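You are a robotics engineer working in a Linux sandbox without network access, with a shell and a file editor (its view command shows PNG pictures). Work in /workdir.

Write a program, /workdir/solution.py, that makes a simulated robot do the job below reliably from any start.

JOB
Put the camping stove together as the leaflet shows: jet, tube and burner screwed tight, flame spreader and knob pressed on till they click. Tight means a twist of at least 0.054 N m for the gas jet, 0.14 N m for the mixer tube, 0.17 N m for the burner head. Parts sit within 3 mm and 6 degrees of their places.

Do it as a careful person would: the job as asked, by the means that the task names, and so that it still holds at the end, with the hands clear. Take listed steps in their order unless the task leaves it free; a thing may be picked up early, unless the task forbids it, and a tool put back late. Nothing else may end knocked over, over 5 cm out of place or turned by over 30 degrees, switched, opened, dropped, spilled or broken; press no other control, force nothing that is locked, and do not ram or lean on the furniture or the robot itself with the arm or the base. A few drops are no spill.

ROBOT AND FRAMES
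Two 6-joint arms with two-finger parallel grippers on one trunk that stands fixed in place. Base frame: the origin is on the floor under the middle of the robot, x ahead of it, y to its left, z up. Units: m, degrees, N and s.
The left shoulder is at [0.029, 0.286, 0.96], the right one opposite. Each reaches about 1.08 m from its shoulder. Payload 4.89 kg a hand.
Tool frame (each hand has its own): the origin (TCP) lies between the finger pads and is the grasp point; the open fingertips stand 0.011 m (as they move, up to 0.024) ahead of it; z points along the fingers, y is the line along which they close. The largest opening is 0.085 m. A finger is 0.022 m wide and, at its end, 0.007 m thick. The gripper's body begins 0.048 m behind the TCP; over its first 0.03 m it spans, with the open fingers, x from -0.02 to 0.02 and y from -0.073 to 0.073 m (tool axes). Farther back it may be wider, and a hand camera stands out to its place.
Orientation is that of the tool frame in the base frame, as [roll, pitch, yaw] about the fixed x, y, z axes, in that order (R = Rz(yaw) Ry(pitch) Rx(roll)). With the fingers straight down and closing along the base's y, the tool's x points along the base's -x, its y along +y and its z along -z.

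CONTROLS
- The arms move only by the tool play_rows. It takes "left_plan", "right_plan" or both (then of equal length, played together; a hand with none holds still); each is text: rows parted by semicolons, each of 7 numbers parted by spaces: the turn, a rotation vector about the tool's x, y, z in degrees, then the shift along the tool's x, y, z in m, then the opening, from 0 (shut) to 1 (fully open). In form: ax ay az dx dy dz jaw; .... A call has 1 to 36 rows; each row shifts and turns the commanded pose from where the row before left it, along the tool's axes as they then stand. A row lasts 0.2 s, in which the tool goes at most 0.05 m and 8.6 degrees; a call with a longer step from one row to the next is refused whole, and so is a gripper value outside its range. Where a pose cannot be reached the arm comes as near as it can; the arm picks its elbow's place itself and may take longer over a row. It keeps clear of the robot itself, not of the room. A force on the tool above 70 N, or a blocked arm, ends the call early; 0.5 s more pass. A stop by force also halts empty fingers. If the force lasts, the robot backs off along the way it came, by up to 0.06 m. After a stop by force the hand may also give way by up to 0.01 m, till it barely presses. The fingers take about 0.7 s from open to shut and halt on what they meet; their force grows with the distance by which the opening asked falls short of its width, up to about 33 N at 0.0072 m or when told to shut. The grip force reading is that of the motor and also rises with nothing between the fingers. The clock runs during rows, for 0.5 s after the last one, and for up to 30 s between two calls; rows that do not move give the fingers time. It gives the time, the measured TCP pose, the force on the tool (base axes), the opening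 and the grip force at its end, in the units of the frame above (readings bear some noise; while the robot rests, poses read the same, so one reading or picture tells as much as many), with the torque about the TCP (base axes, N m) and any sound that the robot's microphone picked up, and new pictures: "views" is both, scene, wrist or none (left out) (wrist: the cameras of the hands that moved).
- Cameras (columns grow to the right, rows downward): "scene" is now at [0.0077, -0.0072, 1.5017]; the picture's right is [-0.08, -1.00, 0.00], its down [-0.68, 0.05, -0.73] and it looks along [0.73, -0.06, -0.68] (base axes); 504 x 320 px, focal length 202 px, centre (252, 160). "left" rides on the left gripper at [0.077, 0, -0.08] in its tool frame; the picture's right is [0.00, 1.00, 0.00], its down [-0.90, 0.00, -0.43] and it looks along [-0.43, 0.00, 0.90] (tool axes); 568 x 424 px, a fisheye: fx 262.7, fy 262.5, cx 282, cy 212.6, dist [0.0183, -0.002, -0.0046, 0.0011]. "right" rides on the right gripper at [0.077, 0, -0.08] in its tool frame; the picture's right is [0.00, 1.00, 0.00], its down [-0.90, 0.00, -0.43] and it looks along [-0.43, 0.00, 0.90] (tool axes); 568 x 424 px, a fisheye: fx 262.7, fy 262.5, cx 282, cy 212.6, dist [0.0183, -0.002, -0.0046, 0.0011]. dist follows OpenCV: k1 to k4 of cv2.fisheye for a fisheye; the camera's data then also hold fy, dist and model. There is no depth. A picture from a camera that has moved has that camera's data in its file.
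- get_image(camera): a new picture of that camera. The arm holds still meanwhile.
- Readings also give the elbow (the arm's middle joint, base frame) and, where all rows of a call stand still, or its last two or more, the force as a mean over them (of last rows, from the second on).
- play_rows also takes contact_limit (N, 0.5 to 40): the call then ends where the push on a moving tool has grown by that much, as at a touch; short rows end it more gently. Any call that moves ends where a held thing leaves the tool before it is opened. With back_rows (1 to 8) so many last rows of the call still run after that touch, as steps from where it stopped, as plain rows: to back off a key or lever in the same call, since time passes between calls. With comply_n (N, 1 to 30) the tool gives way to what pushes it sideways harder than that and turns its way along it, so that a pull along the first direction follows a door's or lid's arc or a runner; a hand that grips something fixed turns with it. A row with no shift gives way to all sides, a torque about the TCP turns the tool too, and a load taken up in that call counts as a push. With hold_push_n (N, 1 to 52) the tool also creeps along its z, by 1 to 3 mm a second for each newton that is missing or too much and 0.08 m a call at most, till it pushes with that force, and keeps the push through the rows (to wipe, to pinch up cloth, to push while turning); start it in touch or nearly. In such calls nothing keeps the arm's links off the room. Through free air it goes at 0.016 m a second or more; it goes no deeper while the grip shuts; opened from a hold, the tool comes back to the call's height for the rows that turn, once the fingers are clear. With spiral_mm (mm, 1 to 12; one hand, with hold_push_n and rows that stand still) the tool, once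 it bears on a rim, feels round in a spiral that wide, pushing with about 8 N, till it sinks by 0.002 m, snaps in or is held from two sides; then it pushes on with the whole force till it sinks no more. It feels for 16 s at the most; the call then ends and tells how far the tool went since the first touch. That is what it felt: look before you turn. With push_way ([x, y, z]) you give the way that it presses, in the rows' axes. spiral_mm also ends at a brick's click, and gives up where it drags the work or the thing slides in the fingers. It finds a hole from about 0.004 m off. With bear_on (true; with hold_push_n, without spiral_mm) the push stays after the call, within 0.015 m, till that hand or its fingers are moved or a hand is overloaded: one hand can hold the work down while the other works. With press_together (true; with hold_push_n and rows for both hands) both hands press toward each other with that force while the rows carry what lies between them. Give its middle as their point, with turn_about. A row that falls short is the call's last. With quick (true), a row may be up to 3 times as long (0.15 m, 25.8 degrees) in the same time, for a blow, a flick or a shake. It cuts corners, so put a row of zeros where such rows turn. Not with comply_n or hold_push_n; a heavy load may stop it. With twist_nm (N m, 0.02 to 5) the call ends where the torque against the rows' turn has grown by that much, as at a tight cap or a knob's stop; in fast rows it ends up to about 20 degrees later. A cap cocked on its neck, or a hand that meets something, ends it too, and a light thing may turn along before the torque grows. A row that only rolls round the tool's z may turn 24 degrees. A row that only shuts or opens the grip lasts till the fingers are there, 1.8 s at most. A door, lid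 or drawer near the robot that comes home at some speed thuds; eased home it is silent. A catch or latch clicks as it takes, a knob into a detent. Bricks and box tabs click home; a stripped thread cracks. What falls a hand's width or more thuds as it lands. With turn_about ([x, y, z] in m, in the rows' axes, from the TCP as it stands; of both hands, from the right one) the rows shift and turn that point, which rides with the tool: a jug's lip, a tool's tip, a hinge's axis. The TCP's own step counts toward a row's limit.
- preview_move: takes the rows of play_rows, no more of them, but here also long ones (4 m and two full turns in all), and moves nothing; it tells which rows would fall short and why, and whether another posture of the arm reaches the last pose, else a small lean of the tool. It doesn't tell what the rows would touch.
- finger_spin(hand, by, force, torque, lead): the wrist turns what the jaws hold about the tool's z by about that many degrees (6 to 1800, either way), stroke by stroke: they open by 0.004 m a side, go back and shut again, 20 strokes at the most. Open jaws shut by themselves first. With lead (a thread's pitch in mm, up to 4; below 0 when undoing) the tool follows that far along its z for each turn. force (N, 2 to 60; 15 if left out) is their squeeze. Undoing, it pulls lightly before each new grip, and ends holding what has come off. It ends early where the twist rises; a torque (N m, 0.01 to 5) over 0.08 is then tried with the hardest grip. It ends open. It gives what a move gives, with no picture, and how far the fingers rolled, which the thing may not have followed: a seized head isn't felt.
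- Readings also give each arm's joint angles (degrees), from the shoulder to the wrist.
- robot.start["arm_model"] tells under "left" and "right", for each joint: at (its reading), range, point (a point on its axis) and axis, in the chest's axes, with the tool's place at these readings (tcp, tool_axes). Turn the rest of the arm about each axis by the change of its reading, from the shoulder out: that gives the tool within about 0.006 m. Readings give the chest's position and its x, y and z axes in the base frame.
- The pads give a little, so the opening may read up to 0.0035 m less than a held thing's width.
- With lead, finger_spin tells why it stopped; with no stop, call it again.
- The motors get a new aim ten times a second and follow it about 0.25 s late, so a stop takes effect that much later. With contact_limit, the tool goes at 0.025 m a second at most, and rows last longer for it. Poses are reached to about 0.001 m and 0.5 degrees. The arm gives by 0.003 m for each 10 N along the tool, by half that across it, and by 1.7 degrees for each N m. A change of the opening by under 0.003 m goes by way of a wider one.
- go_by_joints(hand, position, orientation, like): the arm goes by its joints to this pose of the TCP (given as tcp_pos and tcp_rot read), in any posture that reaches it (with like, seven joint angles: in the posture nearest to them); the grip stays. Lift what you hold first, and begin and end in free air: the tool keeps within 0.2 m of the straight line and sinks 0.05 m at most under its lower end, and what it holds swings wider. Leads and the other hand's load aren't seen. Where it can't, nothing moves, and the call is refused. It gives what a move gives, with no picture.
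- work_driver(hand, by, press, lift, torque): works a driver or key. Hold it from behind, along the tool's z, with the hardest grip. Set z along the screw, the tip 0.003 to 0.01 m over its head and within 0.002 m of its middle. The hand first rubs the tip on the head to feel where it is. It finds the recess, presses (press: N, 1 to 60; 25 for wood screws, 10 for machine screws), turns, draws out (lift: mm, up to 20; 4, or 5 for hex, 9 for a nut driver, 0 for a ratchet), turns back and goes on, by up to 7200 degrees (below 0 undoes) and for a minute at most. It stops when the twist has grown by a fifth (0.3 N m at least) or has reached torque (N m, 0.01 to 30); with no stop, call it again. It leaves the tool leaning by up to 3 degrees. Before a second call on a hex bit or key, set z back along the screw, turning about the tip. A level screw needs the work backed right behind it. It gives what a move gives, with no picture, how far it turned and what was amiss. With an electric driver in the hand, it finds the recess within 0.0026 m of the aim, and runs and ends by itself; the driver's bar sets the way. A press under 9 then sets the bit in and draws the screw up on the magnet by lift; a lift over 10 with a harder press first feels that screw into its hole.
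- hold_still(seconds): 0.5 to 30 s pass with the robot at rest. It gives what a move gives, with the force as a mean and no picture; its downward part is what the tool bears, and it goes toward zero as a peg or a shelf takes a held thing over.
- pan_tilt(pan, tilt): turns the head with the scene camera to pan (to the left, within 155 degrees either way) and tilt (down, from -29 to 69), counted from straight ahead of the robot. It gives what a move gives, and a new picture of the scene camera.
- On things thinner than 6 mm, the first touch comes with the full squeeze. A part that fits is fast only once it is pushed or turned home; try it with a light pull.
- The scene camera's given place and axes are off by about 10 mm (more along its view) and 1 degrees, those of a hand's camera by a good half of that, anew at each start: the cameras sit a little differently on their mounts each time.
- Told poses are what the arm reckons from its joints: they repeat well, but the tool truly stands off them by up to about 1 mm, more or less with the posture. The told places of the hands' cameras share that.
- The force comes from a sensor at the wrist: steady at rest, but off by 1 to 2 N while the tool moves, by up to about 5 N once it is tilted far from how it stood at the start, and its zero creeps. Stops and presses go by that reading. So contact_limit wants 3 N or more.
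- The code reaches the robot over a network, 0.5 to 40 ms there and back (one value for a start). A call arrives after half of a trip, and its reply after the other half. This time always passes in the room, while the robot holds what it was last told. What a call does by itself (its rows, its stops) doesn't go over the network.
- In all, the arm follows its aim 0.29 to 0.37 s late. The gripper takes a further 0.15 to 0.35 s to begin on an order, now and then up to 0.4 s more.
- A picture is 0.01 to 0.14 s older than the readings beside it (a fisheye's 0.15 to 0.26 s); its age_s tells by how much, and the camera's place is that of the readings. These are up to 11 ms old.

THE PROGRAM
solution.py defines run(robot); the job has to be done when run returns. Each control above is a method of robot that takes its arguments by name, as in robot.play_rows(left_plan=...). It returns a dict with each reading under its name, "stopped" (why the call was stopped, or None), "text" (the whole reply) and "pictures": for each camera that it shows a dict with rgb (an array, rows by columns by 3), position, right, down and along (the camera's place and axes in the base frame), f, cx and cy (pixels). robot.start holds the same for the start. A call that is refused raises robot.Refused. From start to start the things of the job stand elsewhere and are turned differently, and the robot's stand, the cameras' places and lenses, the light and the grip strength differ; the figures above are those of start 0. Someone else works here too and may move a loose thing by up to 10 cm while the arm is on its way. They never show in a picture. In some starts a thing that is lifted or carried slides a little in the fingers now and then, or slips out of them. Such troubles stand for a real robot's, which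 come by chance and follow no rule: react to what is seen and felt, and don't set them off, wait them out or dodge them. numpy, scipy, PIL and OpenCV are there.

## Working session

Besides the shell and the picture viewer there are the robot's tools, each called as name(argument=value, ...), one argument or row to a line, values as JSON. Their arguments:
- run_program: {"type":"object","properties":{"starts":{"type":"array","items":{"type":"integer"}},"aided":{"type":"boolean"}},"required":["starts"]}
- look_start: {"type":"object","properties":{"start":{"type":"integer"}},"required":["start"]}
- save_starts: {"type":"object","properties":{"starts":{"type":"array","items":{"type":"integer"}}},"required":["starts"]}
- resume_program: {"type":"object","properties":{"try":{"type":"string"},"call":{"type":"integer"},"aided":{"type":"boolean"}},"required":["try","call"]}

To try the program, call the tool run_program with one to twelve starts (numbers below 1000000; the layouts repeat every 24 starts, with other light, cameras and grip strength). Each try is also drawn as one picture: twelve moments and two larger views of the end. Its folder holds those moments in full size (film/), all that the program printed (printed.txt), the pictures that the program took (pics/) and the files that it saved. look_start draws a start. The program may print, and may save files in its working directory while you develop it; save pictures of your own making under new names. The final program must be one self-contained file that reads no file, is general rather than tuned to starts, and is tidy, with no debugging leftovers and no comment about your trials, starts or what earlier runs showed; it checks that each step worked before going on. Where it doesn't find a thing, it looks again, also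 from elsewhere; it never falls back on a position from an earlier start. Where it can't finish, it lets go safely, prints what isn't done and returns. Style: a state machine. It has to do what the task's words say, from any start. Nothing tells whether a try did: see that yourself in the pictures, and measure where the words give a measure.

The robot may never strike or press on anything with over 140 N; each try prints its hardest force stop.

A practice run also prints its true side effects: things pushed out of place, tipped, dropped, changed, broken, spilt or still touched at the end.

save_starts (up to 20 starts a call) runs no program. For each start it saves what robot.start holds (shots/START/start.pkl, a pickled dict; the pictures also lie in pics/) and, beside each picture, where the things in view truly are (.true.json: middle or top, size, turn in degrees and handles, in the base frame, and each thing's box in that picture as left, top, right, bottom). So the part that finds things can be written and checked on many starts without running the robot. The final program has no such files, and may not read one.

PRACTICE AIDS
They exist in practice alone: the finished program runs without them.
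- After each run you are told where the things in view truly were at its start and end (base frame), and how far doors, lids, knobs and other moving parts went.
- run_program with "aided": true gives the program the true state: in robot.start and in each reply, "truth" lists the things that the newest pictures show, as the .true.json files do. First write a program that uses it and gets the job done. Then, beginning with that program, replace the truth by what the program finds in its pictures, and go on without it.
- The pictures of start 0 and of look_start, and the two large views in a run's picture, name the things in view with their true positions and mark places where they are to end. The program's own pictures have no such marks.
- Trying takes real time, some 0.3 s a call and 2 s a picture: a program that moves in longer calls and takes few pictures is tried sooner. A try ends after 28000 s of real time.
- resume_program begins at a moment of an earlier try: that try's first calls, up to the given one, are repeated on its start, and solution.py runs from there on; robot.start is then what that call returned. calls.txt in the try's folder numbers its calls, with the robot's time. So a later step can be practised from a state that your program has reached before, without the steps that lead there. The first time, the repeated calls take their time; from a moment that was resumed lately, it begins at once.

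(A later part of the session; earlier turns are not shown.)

```bash
cd /workdir; ls -la . dev
```

```text
.:
total 56
drwxr-xr-x  8 agent agent 4096 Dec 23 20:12 .
drwxr-xr-x 22 root  root  4096 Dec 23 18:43 ..
drwx------  3 agent agent 4096 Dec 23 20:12 .config
drwxr-xr-x  3 agent agent 4096 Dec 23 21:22 dev
drwxr-xr-x  2 agent agent 4096 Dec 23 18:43 pics
drwxr-xr-x 39 agent agent 4096 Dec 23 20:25 runs
drwxr-xr-x 30 agent agent 4096 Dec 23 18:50 shots
-rw-r--r--  1 agent agent 9724 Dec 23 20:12 solution.py
drwxr-xr-x  3 agent agent 4096 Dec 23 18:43 start0
-rw-r--r--  1 agent agent  630 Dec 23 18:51 tab.py

dev:
total 204
drwxr-xr-x 3 agent agent  4096 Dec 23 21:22 .
drwxr-xr-x 8 agent agent  4096 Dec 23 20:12 ..
-rw-r--r-- 1 agent agent  1264 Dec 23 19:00 ba0.py
-rw-r--r-- 1 agent agent  2671 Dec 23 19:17 base0.py
-rw-r--r-- 1 agent agent  3357 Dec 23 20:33 cam.py
-rw-r--r-- 1 agent agent  1267 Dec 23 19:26 debug.py
-rw-r--r-- 1 agent agent  1275 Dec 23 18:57 e1.py
-rw-r--r-- 1 agent agent  2267 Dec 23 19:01 e2.py
-rw-r--r-- 1 agent agent  1704 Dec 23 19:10 e3.py
-rw-r--r-- 1 agent agent  3190 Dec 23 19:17 e4.py
-rw-r--r-- 1 agent agent  4495 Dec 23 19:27 e5.py
-rw-r--r-- 1 agent agent  4284 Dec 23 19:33 e5lib.py
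-rw-r--r-- 1 agent agent   548 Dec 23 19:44 e6.py
-rw-r--r-- 1 agent agent  2410 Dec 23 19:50 e7.py
-rw-r--r-- 1 agent agent  3178 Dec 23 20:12 e8.py
-rw-r--r-- 1 agent agent   176 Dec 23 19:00 he0.npy
-rw-r--r-- 1 agent agent  1387 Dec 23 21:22 head.py
-rw-r--r-- 1 agent agent  7488 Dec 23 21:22 kit.py
-rw-r--r-- 1 agent agent   229 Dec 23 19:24 l.sh
-rw-r--r-- 1 agent agent  4842 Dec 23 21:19 lib.py
-rw-r--r-- 1 agent agent  5253 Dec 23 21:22 motion.py
-rw-r--r-- 1 agent agent 12249 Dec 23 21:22 plan.py
drwxr-xr-x 2 agent agent  4096 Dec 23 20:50 ref
-rw-r--r-- 1 agent agent  3526 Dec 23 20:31 refcal.py
-rw-r--r-- 1 agent agent 14214 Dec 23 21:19 see.py
-rw-r--r-- 1 agent agent  7425 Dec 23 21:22 shapes.py
-rw-r--r-- 1 agent agent  1024 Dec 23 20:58 t1.py
-rw-r--r-- 1 agent agent  1201 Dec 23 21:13 t10.py
-rw-r--r-- 1 agent agent  1149 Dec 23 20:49 t2.py
-rw-r--r-- 1 agent agent  1262 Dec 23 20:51 t3.py
-rw-r--r-- 1 agent agent   275 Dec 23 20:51 t3s.py
-rw-r--r-- 1 agent agent   350 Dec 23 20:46 t4.py
-rw-r--r-- 1 agent agent  1783 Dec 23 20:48 t5.py
-rw-r--r-- 1 agent agent   865 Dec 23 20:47 t6.py
-rw-r--r-- 1 agent agent   639 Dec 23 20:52 t7.py
-rw-r--r-- 1 agent agent  1736 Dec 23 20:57 t8.py
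-rw-r--r-- 1 agent agent  1110 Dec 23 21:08 t9.py
-rw-r--r-- 1 agent agent  6519 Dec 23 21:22 view.py
-rw-r--r-- 1 agent agent   670 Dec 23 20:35 zfix.py
```

```bash
cd /workdir/dev; cat head.py shapes.py kit.py
```

```text
"""Puts the camping stove together: finds each part with the hands' cameras, fits it by touch and checks it."""
from copy import copy
from dataclasses import dataclass
from functools import cache

import cv2
import numpy as np
from scipy.spatial.transform import Rotation

MM = 0.001
UP = np.array([0.0, 0.0, 1.0])


class Trouble(Exception):
    """A step went otherwise than planned."""


def unit(v):
    return v / np.maximum(np.linalg.norm(v, axis=-1, keepdims=True), 1e-12)


def dot(a, b):
    return np.sum(a * b, axis=-1)


def ramp(value, low, high):
    return np.clip((value - low) / (high - low), 0, 1)


def heading(degrees):
    angle = np.radians(degrees)
    return np.stack([np.cos(angle), np.sin(angle), 0 * angle], axis=-1)


def bearing(v):
    return np.degrees(np.arctan2(v[..., 1], v[..., 0]))


def angle_between(a, b):
    return np.degrees(np.arccos(np.clip(dot(a, b), -1, 1)))


def spin(degrees, about='z'):
    return Rotation.from_rotvec(np.multiply.outer(degrees, np.eye(3)['xyz'.index(about)]), degrees=True).as_matrix()


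def turn_of(R):
    return Rotation.from_matrix(R).as_rotvec(degrees=True)


def axes_along(z):
    """Axes whose z points this way."""
    x = unit(np.cross(z, (0.6, 0.64, 0.48)))
    return np.column_stack([x, np.cross(z, x), z])


def disc(radius):
    return cv2.getStructuringElement(cv2.MORPH_ELLIPSE, (2 * radius + 1,) * 2)


# ---------------------------------------------------------------- shapes

RASTER = 0.1


def along(a, b, gap):
    """Evenly spread points between a and b."""
    count = max(int(round(np.linalg.norm(np.subtract(b, a)) / gap)), 1)
    return a + np.outer((np.arange(count) + 0.5) / count, np.subtract(b, a))


def box(x0, x1, y0, y1):
    return [(x0, y0), (x1, y0), (x1, y1), (x0, y1)]


def lifted(flat, z):
    return np.column_stack([flat, np.broadcast_to(z, len(flat))])


class Solid:
    """A body made from a flat outline, set at a place in its shape. Lengths are in mm."""

    def __init__(self, outlines, at, turn):
        self.outlines = [np.array(outline, float) for outline in outlines]
        self.at, self.turn = np.array(at, float), np.eye(3) if turn is None else turn
        self.sides = [(a, b) for o in self.outlines for a, b in zip(o, np.roll(o, -1, axis=0))]
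        self.corner = self.outlines[0].min(axis=0) - 1
        size = ((self.outlines[0].max(axis=0) + 1 - self.corner) / RASTER).astype(int)
        drawing = np.zeros(size[::-1], np.uint8)
        cv2.fillPoly(drawing, [np.int32((o - self.corner) / RASTER) for o in self.outlines], 1)
        self.core = cv2.erode(drawing, np.ones((5, 5))).T > 0

    def placed(self, where):
        solid = copy(self)
        solid.at, solid.turn = where.world(self.at * MM) / MM, where.R @ self.turn
        return solid

    def within(self, u, v):
        i = np.clip((u - self.corner[0]) / RASTER, 0, self.core.shape[0] - 1).astype(int)
        j = np.clip((v - self.corner[1]) / RASTER, 0, self.core.shape[1] - 1).astype(int)
        return self.core[i, j]


class Spun(Solid):
    """A turned body, given by its section (radius, height)."""

    def __init__(self, section, at=(0, 0, 0), turn=None):
        super().__init__([section], at, turn)

    def holds(self, p):
        return self.within(np.maximum(np.hypot(p[..., 0], p[..., 1]), 0.4), p[..., 2])

    @staticmethod
    def circle(r, z, gap):
        count = max(int(2 * np.pi * r / gap), 8)
        ring = np.exp(2j * np.pi * (np.arange(count) + 0.5) / count)
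        return lifted(r * np.column_stack([ring.real, ring.imag]), z), lifted(np.column_stack([-ring.imag, ring.real]), 0)

    def edges(self, eye, gap):
        for (before, _), ((r, z), after) in zip(self.sides[-1:] + self.sides, self.sides):
            (dr, dz), length = unit(after - (r, z)), np.linalg.norm(after - (r, z))
            if r > 0 and unit((r, z) - before) @ (dr, dz) < 0.93:
                yield self.circle(r, z, gap)
            cosine = (r * dz + (eye[2] - z) * dr) / (dz * np.hypot(eye[0], eye[1]) + 1e-9)
            if abs(cosine) < 1 and max(r, after[0]) > 0 and length > gap / 2:
                for angle in bearing(eye) + np.degrees(np.arccos(cosine)) * np.array([1, -1]):
                    line = along((r, z), after, gap) @ [heading(angle), UP]
                    yield line, np.tile(dr * heading(angle) + dz * UP, (len(line), 1))

    def skin(self, gap):
        return np.vstack([self.circle(r, z, gap)[0] for a, b in self.sides for r, z in [a, *along(a, b, gap)]])


class Slab(Solid):
    """A flat outline, perhaps with a hole, drawn out between two heights."""

    def __init__(self, outline, low, high, hole=None, at=(0, 0, 0), turn=None):
        super().__init__([outline] + ([hole] if hole else []), at, turn)
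        self.low, self.high = low, high

    def holds(self, p):
        return self.within(p[..., 0], p[..., 1]) & (p[..., 2] > self.low + 0.2) & (p[..., 2] < self.high - 0.2)

    def edges(self, eye, gap):
        for a, b in self.sides:
            corners = np.array([(*b, self.low), (*a, self.low), (*a, self.high), (*b, self.high)])
            for start, end in zip(corners, corners[1:]):
                line = along(start, end, gap)
                yield line, np.tile(unit(end - start), (len(line), 1))

    def skin(self, gap):
        rim = np.vstack([[a, *along(a, b, gap)] for a, b in self.sides])
        face = (np.argwhere(self.core[::int(gap / RASTER), ::int(gap / RASTER)]) * int(gap / RASTER) * RASTER + self.corner)
        walls = [lifted(rim, z) for z in np.linspace(self.low, self.high, int((self.high - self.low) / gap) + 2)]
        return np.vstack(walls + [lifted(face, self.low), lifted(face, self.high)])


def rod(radius, low, high, **place):
    return Spun([(0, low), (radius, low), (radius, high), (0, high)], **place)


def ring(inner, outer, low, high, **place):
    return Spun([(inner, low), (outer, low), (outer, high), (inner, high)], **place)


class Shape:
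    """Solids joined into one body; `covers` take up room but lend no edges. It answers in metres."""

    RAY = np.concatenate([[0], np.arange(0.5, 12, 1), np.arange(12, 70, 1.7)])
    material = None

    def __init__(self, *solids, covers=()):
        self.solids, self.bulk = solids, (*solids, *covers)

    def holds(self, p):
        return np.any([s.holds((p / MM - s.at) @ s.turn) for s in self.bulk], axis=0)

    def hides(self, p, eye):
        return self.holds(p[:, None] + unit(eye - p)[:, None] * self.RAY[:, None] * MM).any(axis=1)

    def edges(self, eye, gap):
        """Points and directions of the edges that show from `eye`."""
        lines = [((p @ s.turn.T + s.at) * MM, t @ s.turn.T)
                 for s in self.solids for p, t in s.edges((eye / MM - s.at) @ s.turn, gap / MM)]
        points, tangents = map(np.vstack, zip(*lines))
        shown = ~self.hides(points, eye) & (np.abs(dot(unit(eye - points), tangents)) < 0.95)
        return points[shown], tangents[shown]

    @cache
    def skin(self, gap):
        """Points all over the surface."""
        return np.vstack([(s.skin(gap / MM) @ s.turn.T + s.at) * MM for s in self.bulk])


class Wire:
    """Straight edges (mm) that always show."""

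    def __init__(self, lines, gap):
        pieces = [(along(np.array(a, float), b, gap) * MM, unit(np.subtract(b, a))) for a, b in lines]
        self.points = np.vstack([p for p, _ in pieces])
        self.tangents = np.vstack([np.tile(t, (len(p), 1)) for p, t in pieces])

    def edges(self, eye, gap):
        return self.points, self.tangents


class Thing:
    """A shape at a place. Without a shape it is just a pose."""

    def __init__(self, shape, p=(0, 0, 0), R=np.eye(3)):
        self.shape, self.p, self.R = shape, np.array(p, float), R

    @property
    def axis(self):
        return self.R[..., 2]

    @property
    def middle(self):
        return self.world(self.shape.middle)

    def world(self, points):
        return points @ self.R.T + self.p

    def local(self, points):
        return (points - self.p) @ self.R

    def carry(self, thing):
        """Where a thing is whose place is given in this one's frame."""
        return Thing(thing.shape, self.world(thing.p), self.R @ thing.R)

    def see(self, thing):
        """A thing's place in this one's frame."""
        return Thing(thing.shape, self.local(thing.p), self.R.T @ thing.R)

    def moved(self, shift=0, turn=(0, 0, 0), about=None):
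        """A copy, turned (degrees) about a point or its own origin, and shifted."""
        about, R = self.p if about is None else about, Rotation.from_rotvec(turn, degrees=True).as_matrix()
        return Thing(self.shape, about + R @ (self.p - about) + shift, R @ self.R)

    def skin(self, gap):
        return self.world(self.shape.skin(gap))


def pose(p, R):
    return Thing(None, p, R)


# ---------------------------------------------------------------- the gripper and the kit (drawn in mm)

FULL_OPENING = 0.0852


def finger_reach(width):
    """How far the fingertips stand ahead of the TCP at this opening."""
    return np.sqrt(0.05715 ** 2 - (width / 2 - 0.0053) ** 2) - 0.0324


@cache
def gripper_pieces(opening):
    """Two fingers, their two linkages and the palm, at an opening in mm."""
    half, tip = opening / 2, finger_reach(opening * MM) / MM
    finger = [(half, tip), (half + 7, tip), (half + 13, tip - 8), (half + 13, tip - 38), (half, tip - 38)]
    links = [(half - 2, tip - 34), (half + 32, tip - 42), (half + 32, tip - 58), (55, -80), (0, -80), (8, -66)]
    flat = np.array([[0, 0, 1], [1, 0, 0], [0, 1, 0]])
    return [Shape(Slab(np.multiply(outline, (side, 1)), -thick, thick, turn=flat))
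            for outline, thick in ((finger, 11), (links, 19)) for side in (1, -1)] + [Shape(Slab(box(-31, 31, -37, 37), -100, -62))]


WRIST = Shape(rod(40, -190, -100), Slab(box(30, 100, -18, 18), -125, -84), Slab(box(-55, -30, -25, 25), -123, -83))
OPEN_FINGERS = Wire([(np.multiply(a, (1, side, 1)), np.multiply(b, (1, side, 1))) for side in (1, -1) for a, b in [
    ((11, 40, 7.8), (11, 48, 7.8)), ((11, 44.1, 6), (11, 44.1, -22)), ((11, 49.1, 6), (11, 49.1, 1)),
    ((-11, 42.9, 5), (-11, 42.9, -22)), ((7, 42.6, 10.6), (-7, 42.6, 10.6))]], 0.5)

BOARD_THICKNESS, BOARD_HALF, MAT_HALF = 0.011, np.array([0.13, 0.25]), np.array([0.126, 0.246])
MAT_CORNERS = lifted(np.array(box(-1, 1, -1, 1)) * MAT_HALF / MM, 0)
MAT = Wire(zip(MAT_CORNERS, np.roll(MAT_CORNERS, -1, axis=0)), 4)
PEGS = Shape(ring(2.6, 7.1, 0, 11.2, at=(0, 205, 0)), rod(6.9, 0, 8.2, at=(0, 130, 0)),
             rod(6.9, 0, 8.2, at=(-75, -110, 0)), ring(2.7, 8.1, 0, 11.2, at=(-75, -175, 0)))
HOLDER_PLACES = np.array([(45, -110, 0), (45, -162, 0), (45, -214, 0)])
HOLDERS = Shape(*[Slab(box(-9.8, 9.8, -5.8, 5.8), 0, 17.3, box(-6.6, 6.6, -2, 2), at=at) for at in HOLDER_PLACES])
LEAFLET = Shape(Slab([(-3, 0), (193, 0), (193, 265), (170, 265), (-3, 6)], -220, 220, turn=spin(90, 'x')))
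BASE = Shape(
    Spun([(0, 0), (24.9, 0), (24.9, 14.7), (9.6, 15), (9.6, 29), (7.2, 31.5), (7.2, 37.6), (3.1, 37.6), (3.1, 28), (0, 28)]),
    *[Slab(box(15, 75.7, -8.6, 8.6), 3.3, 9.8, turn=spin(a)) for a in (0, 120, 240)],
    *[Slab(box(48.2, 67.8, -5.7, 5.7), 9, 30.7, box(51.6, 64.4, -1.6, 1.6), turn=spin(a)) for a in (0, 120, 240)],
    rod(4.7, 20, 72, at=(0, 0, 10), turn=spin(-90, 'y')), Slab(box(-87.1, -68.8, -9, 9), 2, 18),
    rod(4.1, 5, 30, at=(-78, 0, 10), turn=spin(90, 'x')), rod(2.6, 17, 34, at=(-78, 0, 0)))


class Part(Shape):
    """A part of the stove, standing on the origin.

    The pads take it at `width`, between the heights of `band`. `usual` is the score that a good
    picture of it earns, and `lying` the tilt at which it rests on its side.
    """

    def __init__(self, name, material, solid, width, band, usual, lying=90):
        super().__init__(solid)
        self.name, self.material, self.usual, self.lying = name, material, usual, lying
        self.round = isinstance(solid, Spun)
        self.width, self.band = width * MM, np.array(band) * MM
        self.outline = solid.outlines[0] * MM
        self.radius, self.height = self.outline.max(axis=0)
        self.middle = self.height / 2 * UP
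        self.span = np.linalg.norm(self.outline - (0, self.height / 2), axis=1).max()

    def drop(self, axes):
        """How far the lowest point lies under the middle, for these directions of the axis."""
        r, z = self.outline.T
        return np.max(np.hypot(axes[..., :1], axes[..., 1:2]) * r - axes[..., 2:] * (z - self.height / 2), axis=-1)

    def posed(self, middle, axis):
        return Thing(self, middle - self.height / 2 * axis, axes_along(axis))


DISH = Part('priming dish', 'brass', Spun([(10.35, 0.3), (23.9, 0.8), (24.1, 8.6), (21.85, 8.6), (22.1, 1.6), (10.35, 1.9)]),
            width=48, band=(1.5, 8.6), usual=0.75, lying=75)
WICK = Part('wick ring', 'white', ring(10.4, 18.2, 0, 9), width=36.6, band=(1.5, 9), usual=0.72)
JET = Part('gas jet', 'brass', Spun([(0, 0.5), (2.8, 0.5), (2.8, 6), (6.4, 6), (6.4, 15), (3.6, 16.5), (3, 18), (0, 18.5)]),
           width=12.6, band=(8.5, 15), usual=0.5)
TUBE = Part('mixer tube', 'steel', Spun([(7.8, 0), (14, 0), (14, 2.8), (10.85, 2.8), (10.9, 30.6), (7.9, 34.5), (7.3, 45.7),
                                         (4.85, 45.7), (4.85, 29), (7.8, 25)]), width=22, band=(16, 30), usual=0.37, lying=96)
COLLAR = Part('air collar', 'red', Spun([(11.25, 0.4), (14.5, 0), (14.5, 13), (11.25, 12.6)]), width=29.6, band=(3, 13), usual=0.78)
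GUARD = Part('wind guard', 'black', Spun([(8.4, 0.4), (16, 0.6), (23, 3.3), (28.7, 7.7), (28.7, 17.2), (27.3, 17.4), (27.3, 9),
                                          (21.5, 4.6), (15, 2.1), (8.4, 1.1)]), width=57.2, band=(7.7, 17.2), usual=0.69, lying=65)
BURNER = Part('burner head', 'brass', Spun([(7, 0), (12, 0), (12.3, 7), (18.4, 15), (18.3, 29.3), (2.9, 28.6), (2.9, 20), (7, 12)]),
              width=37, band=(17, 29), usual=0.58)
SPREADER = Part('flame spreader', 'steel', Spun([(0, 0), (2.6, 0), (2.6, 9), (5.5, 9), (5.5, 11.7), (15, 11.7), (15, 19.5), (0, 22)]),
                width=30, band=(11.7, 19.5), usual=0.45)
KNOB = Part('valve knob', 'blue', Spun([(3, 1), (12.5, 1), (12.7, 15), (7, 17.2), (0, 17.7), (0, 11), (3, 11)]),
            width=25.4, band=(5, 15), usual=0.6)
SUPPORT = Part('pot support', 'steel', Slab([(-6, 0), (6, 0), (6, 77), (8, 83), (34, 99), (34, 108), (-10, 108), (-10, 20), (-6, 20)],
                                            -1.5, 1.5, turn=spin(90, 'x')), width=3, band=(88, 106), usual=0.3)
ROUND_PARTS = DISH, WICK, JET, TUBE, COLLAR, GUARD, BURNER, SPREADER, KNOB


@dataclass(frozen=True)
class Step:
    """One step of the leaflet. Heights are those of the part's foot over the base's, in mm."""

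    part: Part
    seat: float         # where it ends
    loose: float        # where it rests before it is screwed or pressed home
    stuck: float        # the lowest that it gets while it is off its place
    rim: float          # the highest that it may touch
    twist: float = 0    # N m to tighten it with, well over what is asked
    clicks: bool = False
    out: float = 0      # mm from the post ...
    way: float = 0      # ... in this direction

    def place(self, height):
        """The part in the base's frame."""
        return Thing(self.part, (self.out * heading(self.way) + height * UP) * MM, spin(self.way + 180))


STEPS = (
    Step(DISH, 15.3, 15.3, stuck=24, rim=38),
    Step(WICK, 17.5, 23.5, stuck=29, rim=38),
    Step(JET, 32, 34, stuck=37.6, rim=38, twist=0.11),
    Step(TUBE, 30, 33, stuck=40, rim=51, twist=0.23),
    Step(COLLAR, 33, 33, stuck=42, rim=77),
    Step(GUARD, 62.5, 63.5, stuck=72, rim=80),
    Step(BURNER, 64.3, 67, stuck=73, rim=78, twist=0.28),
    Step(SPREADER, 85, 86, stuck=92, rim=95, clicks=True),
    Step(KNOB, 23, 24, stuck=32, rim=35, clicks=True, out=78, way=180),
    *(Step(SUPPORT, 11, 11, stuck=20, rim=32, out=58, way=way) for way in (0, 120, 240)))


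@cache
def stove_shape(steps):
    """The base with these steps done. Parts that keep some play lend no edges."""
    solids = {step: step.part.solids[0].placed(step.place(step.seat)) for step in steps}
    return Shape(*BASE.solids, *(solids[step] for step in steps if step.twist),
                 covers=[solids[step] for step in steps if not step.twist])
```

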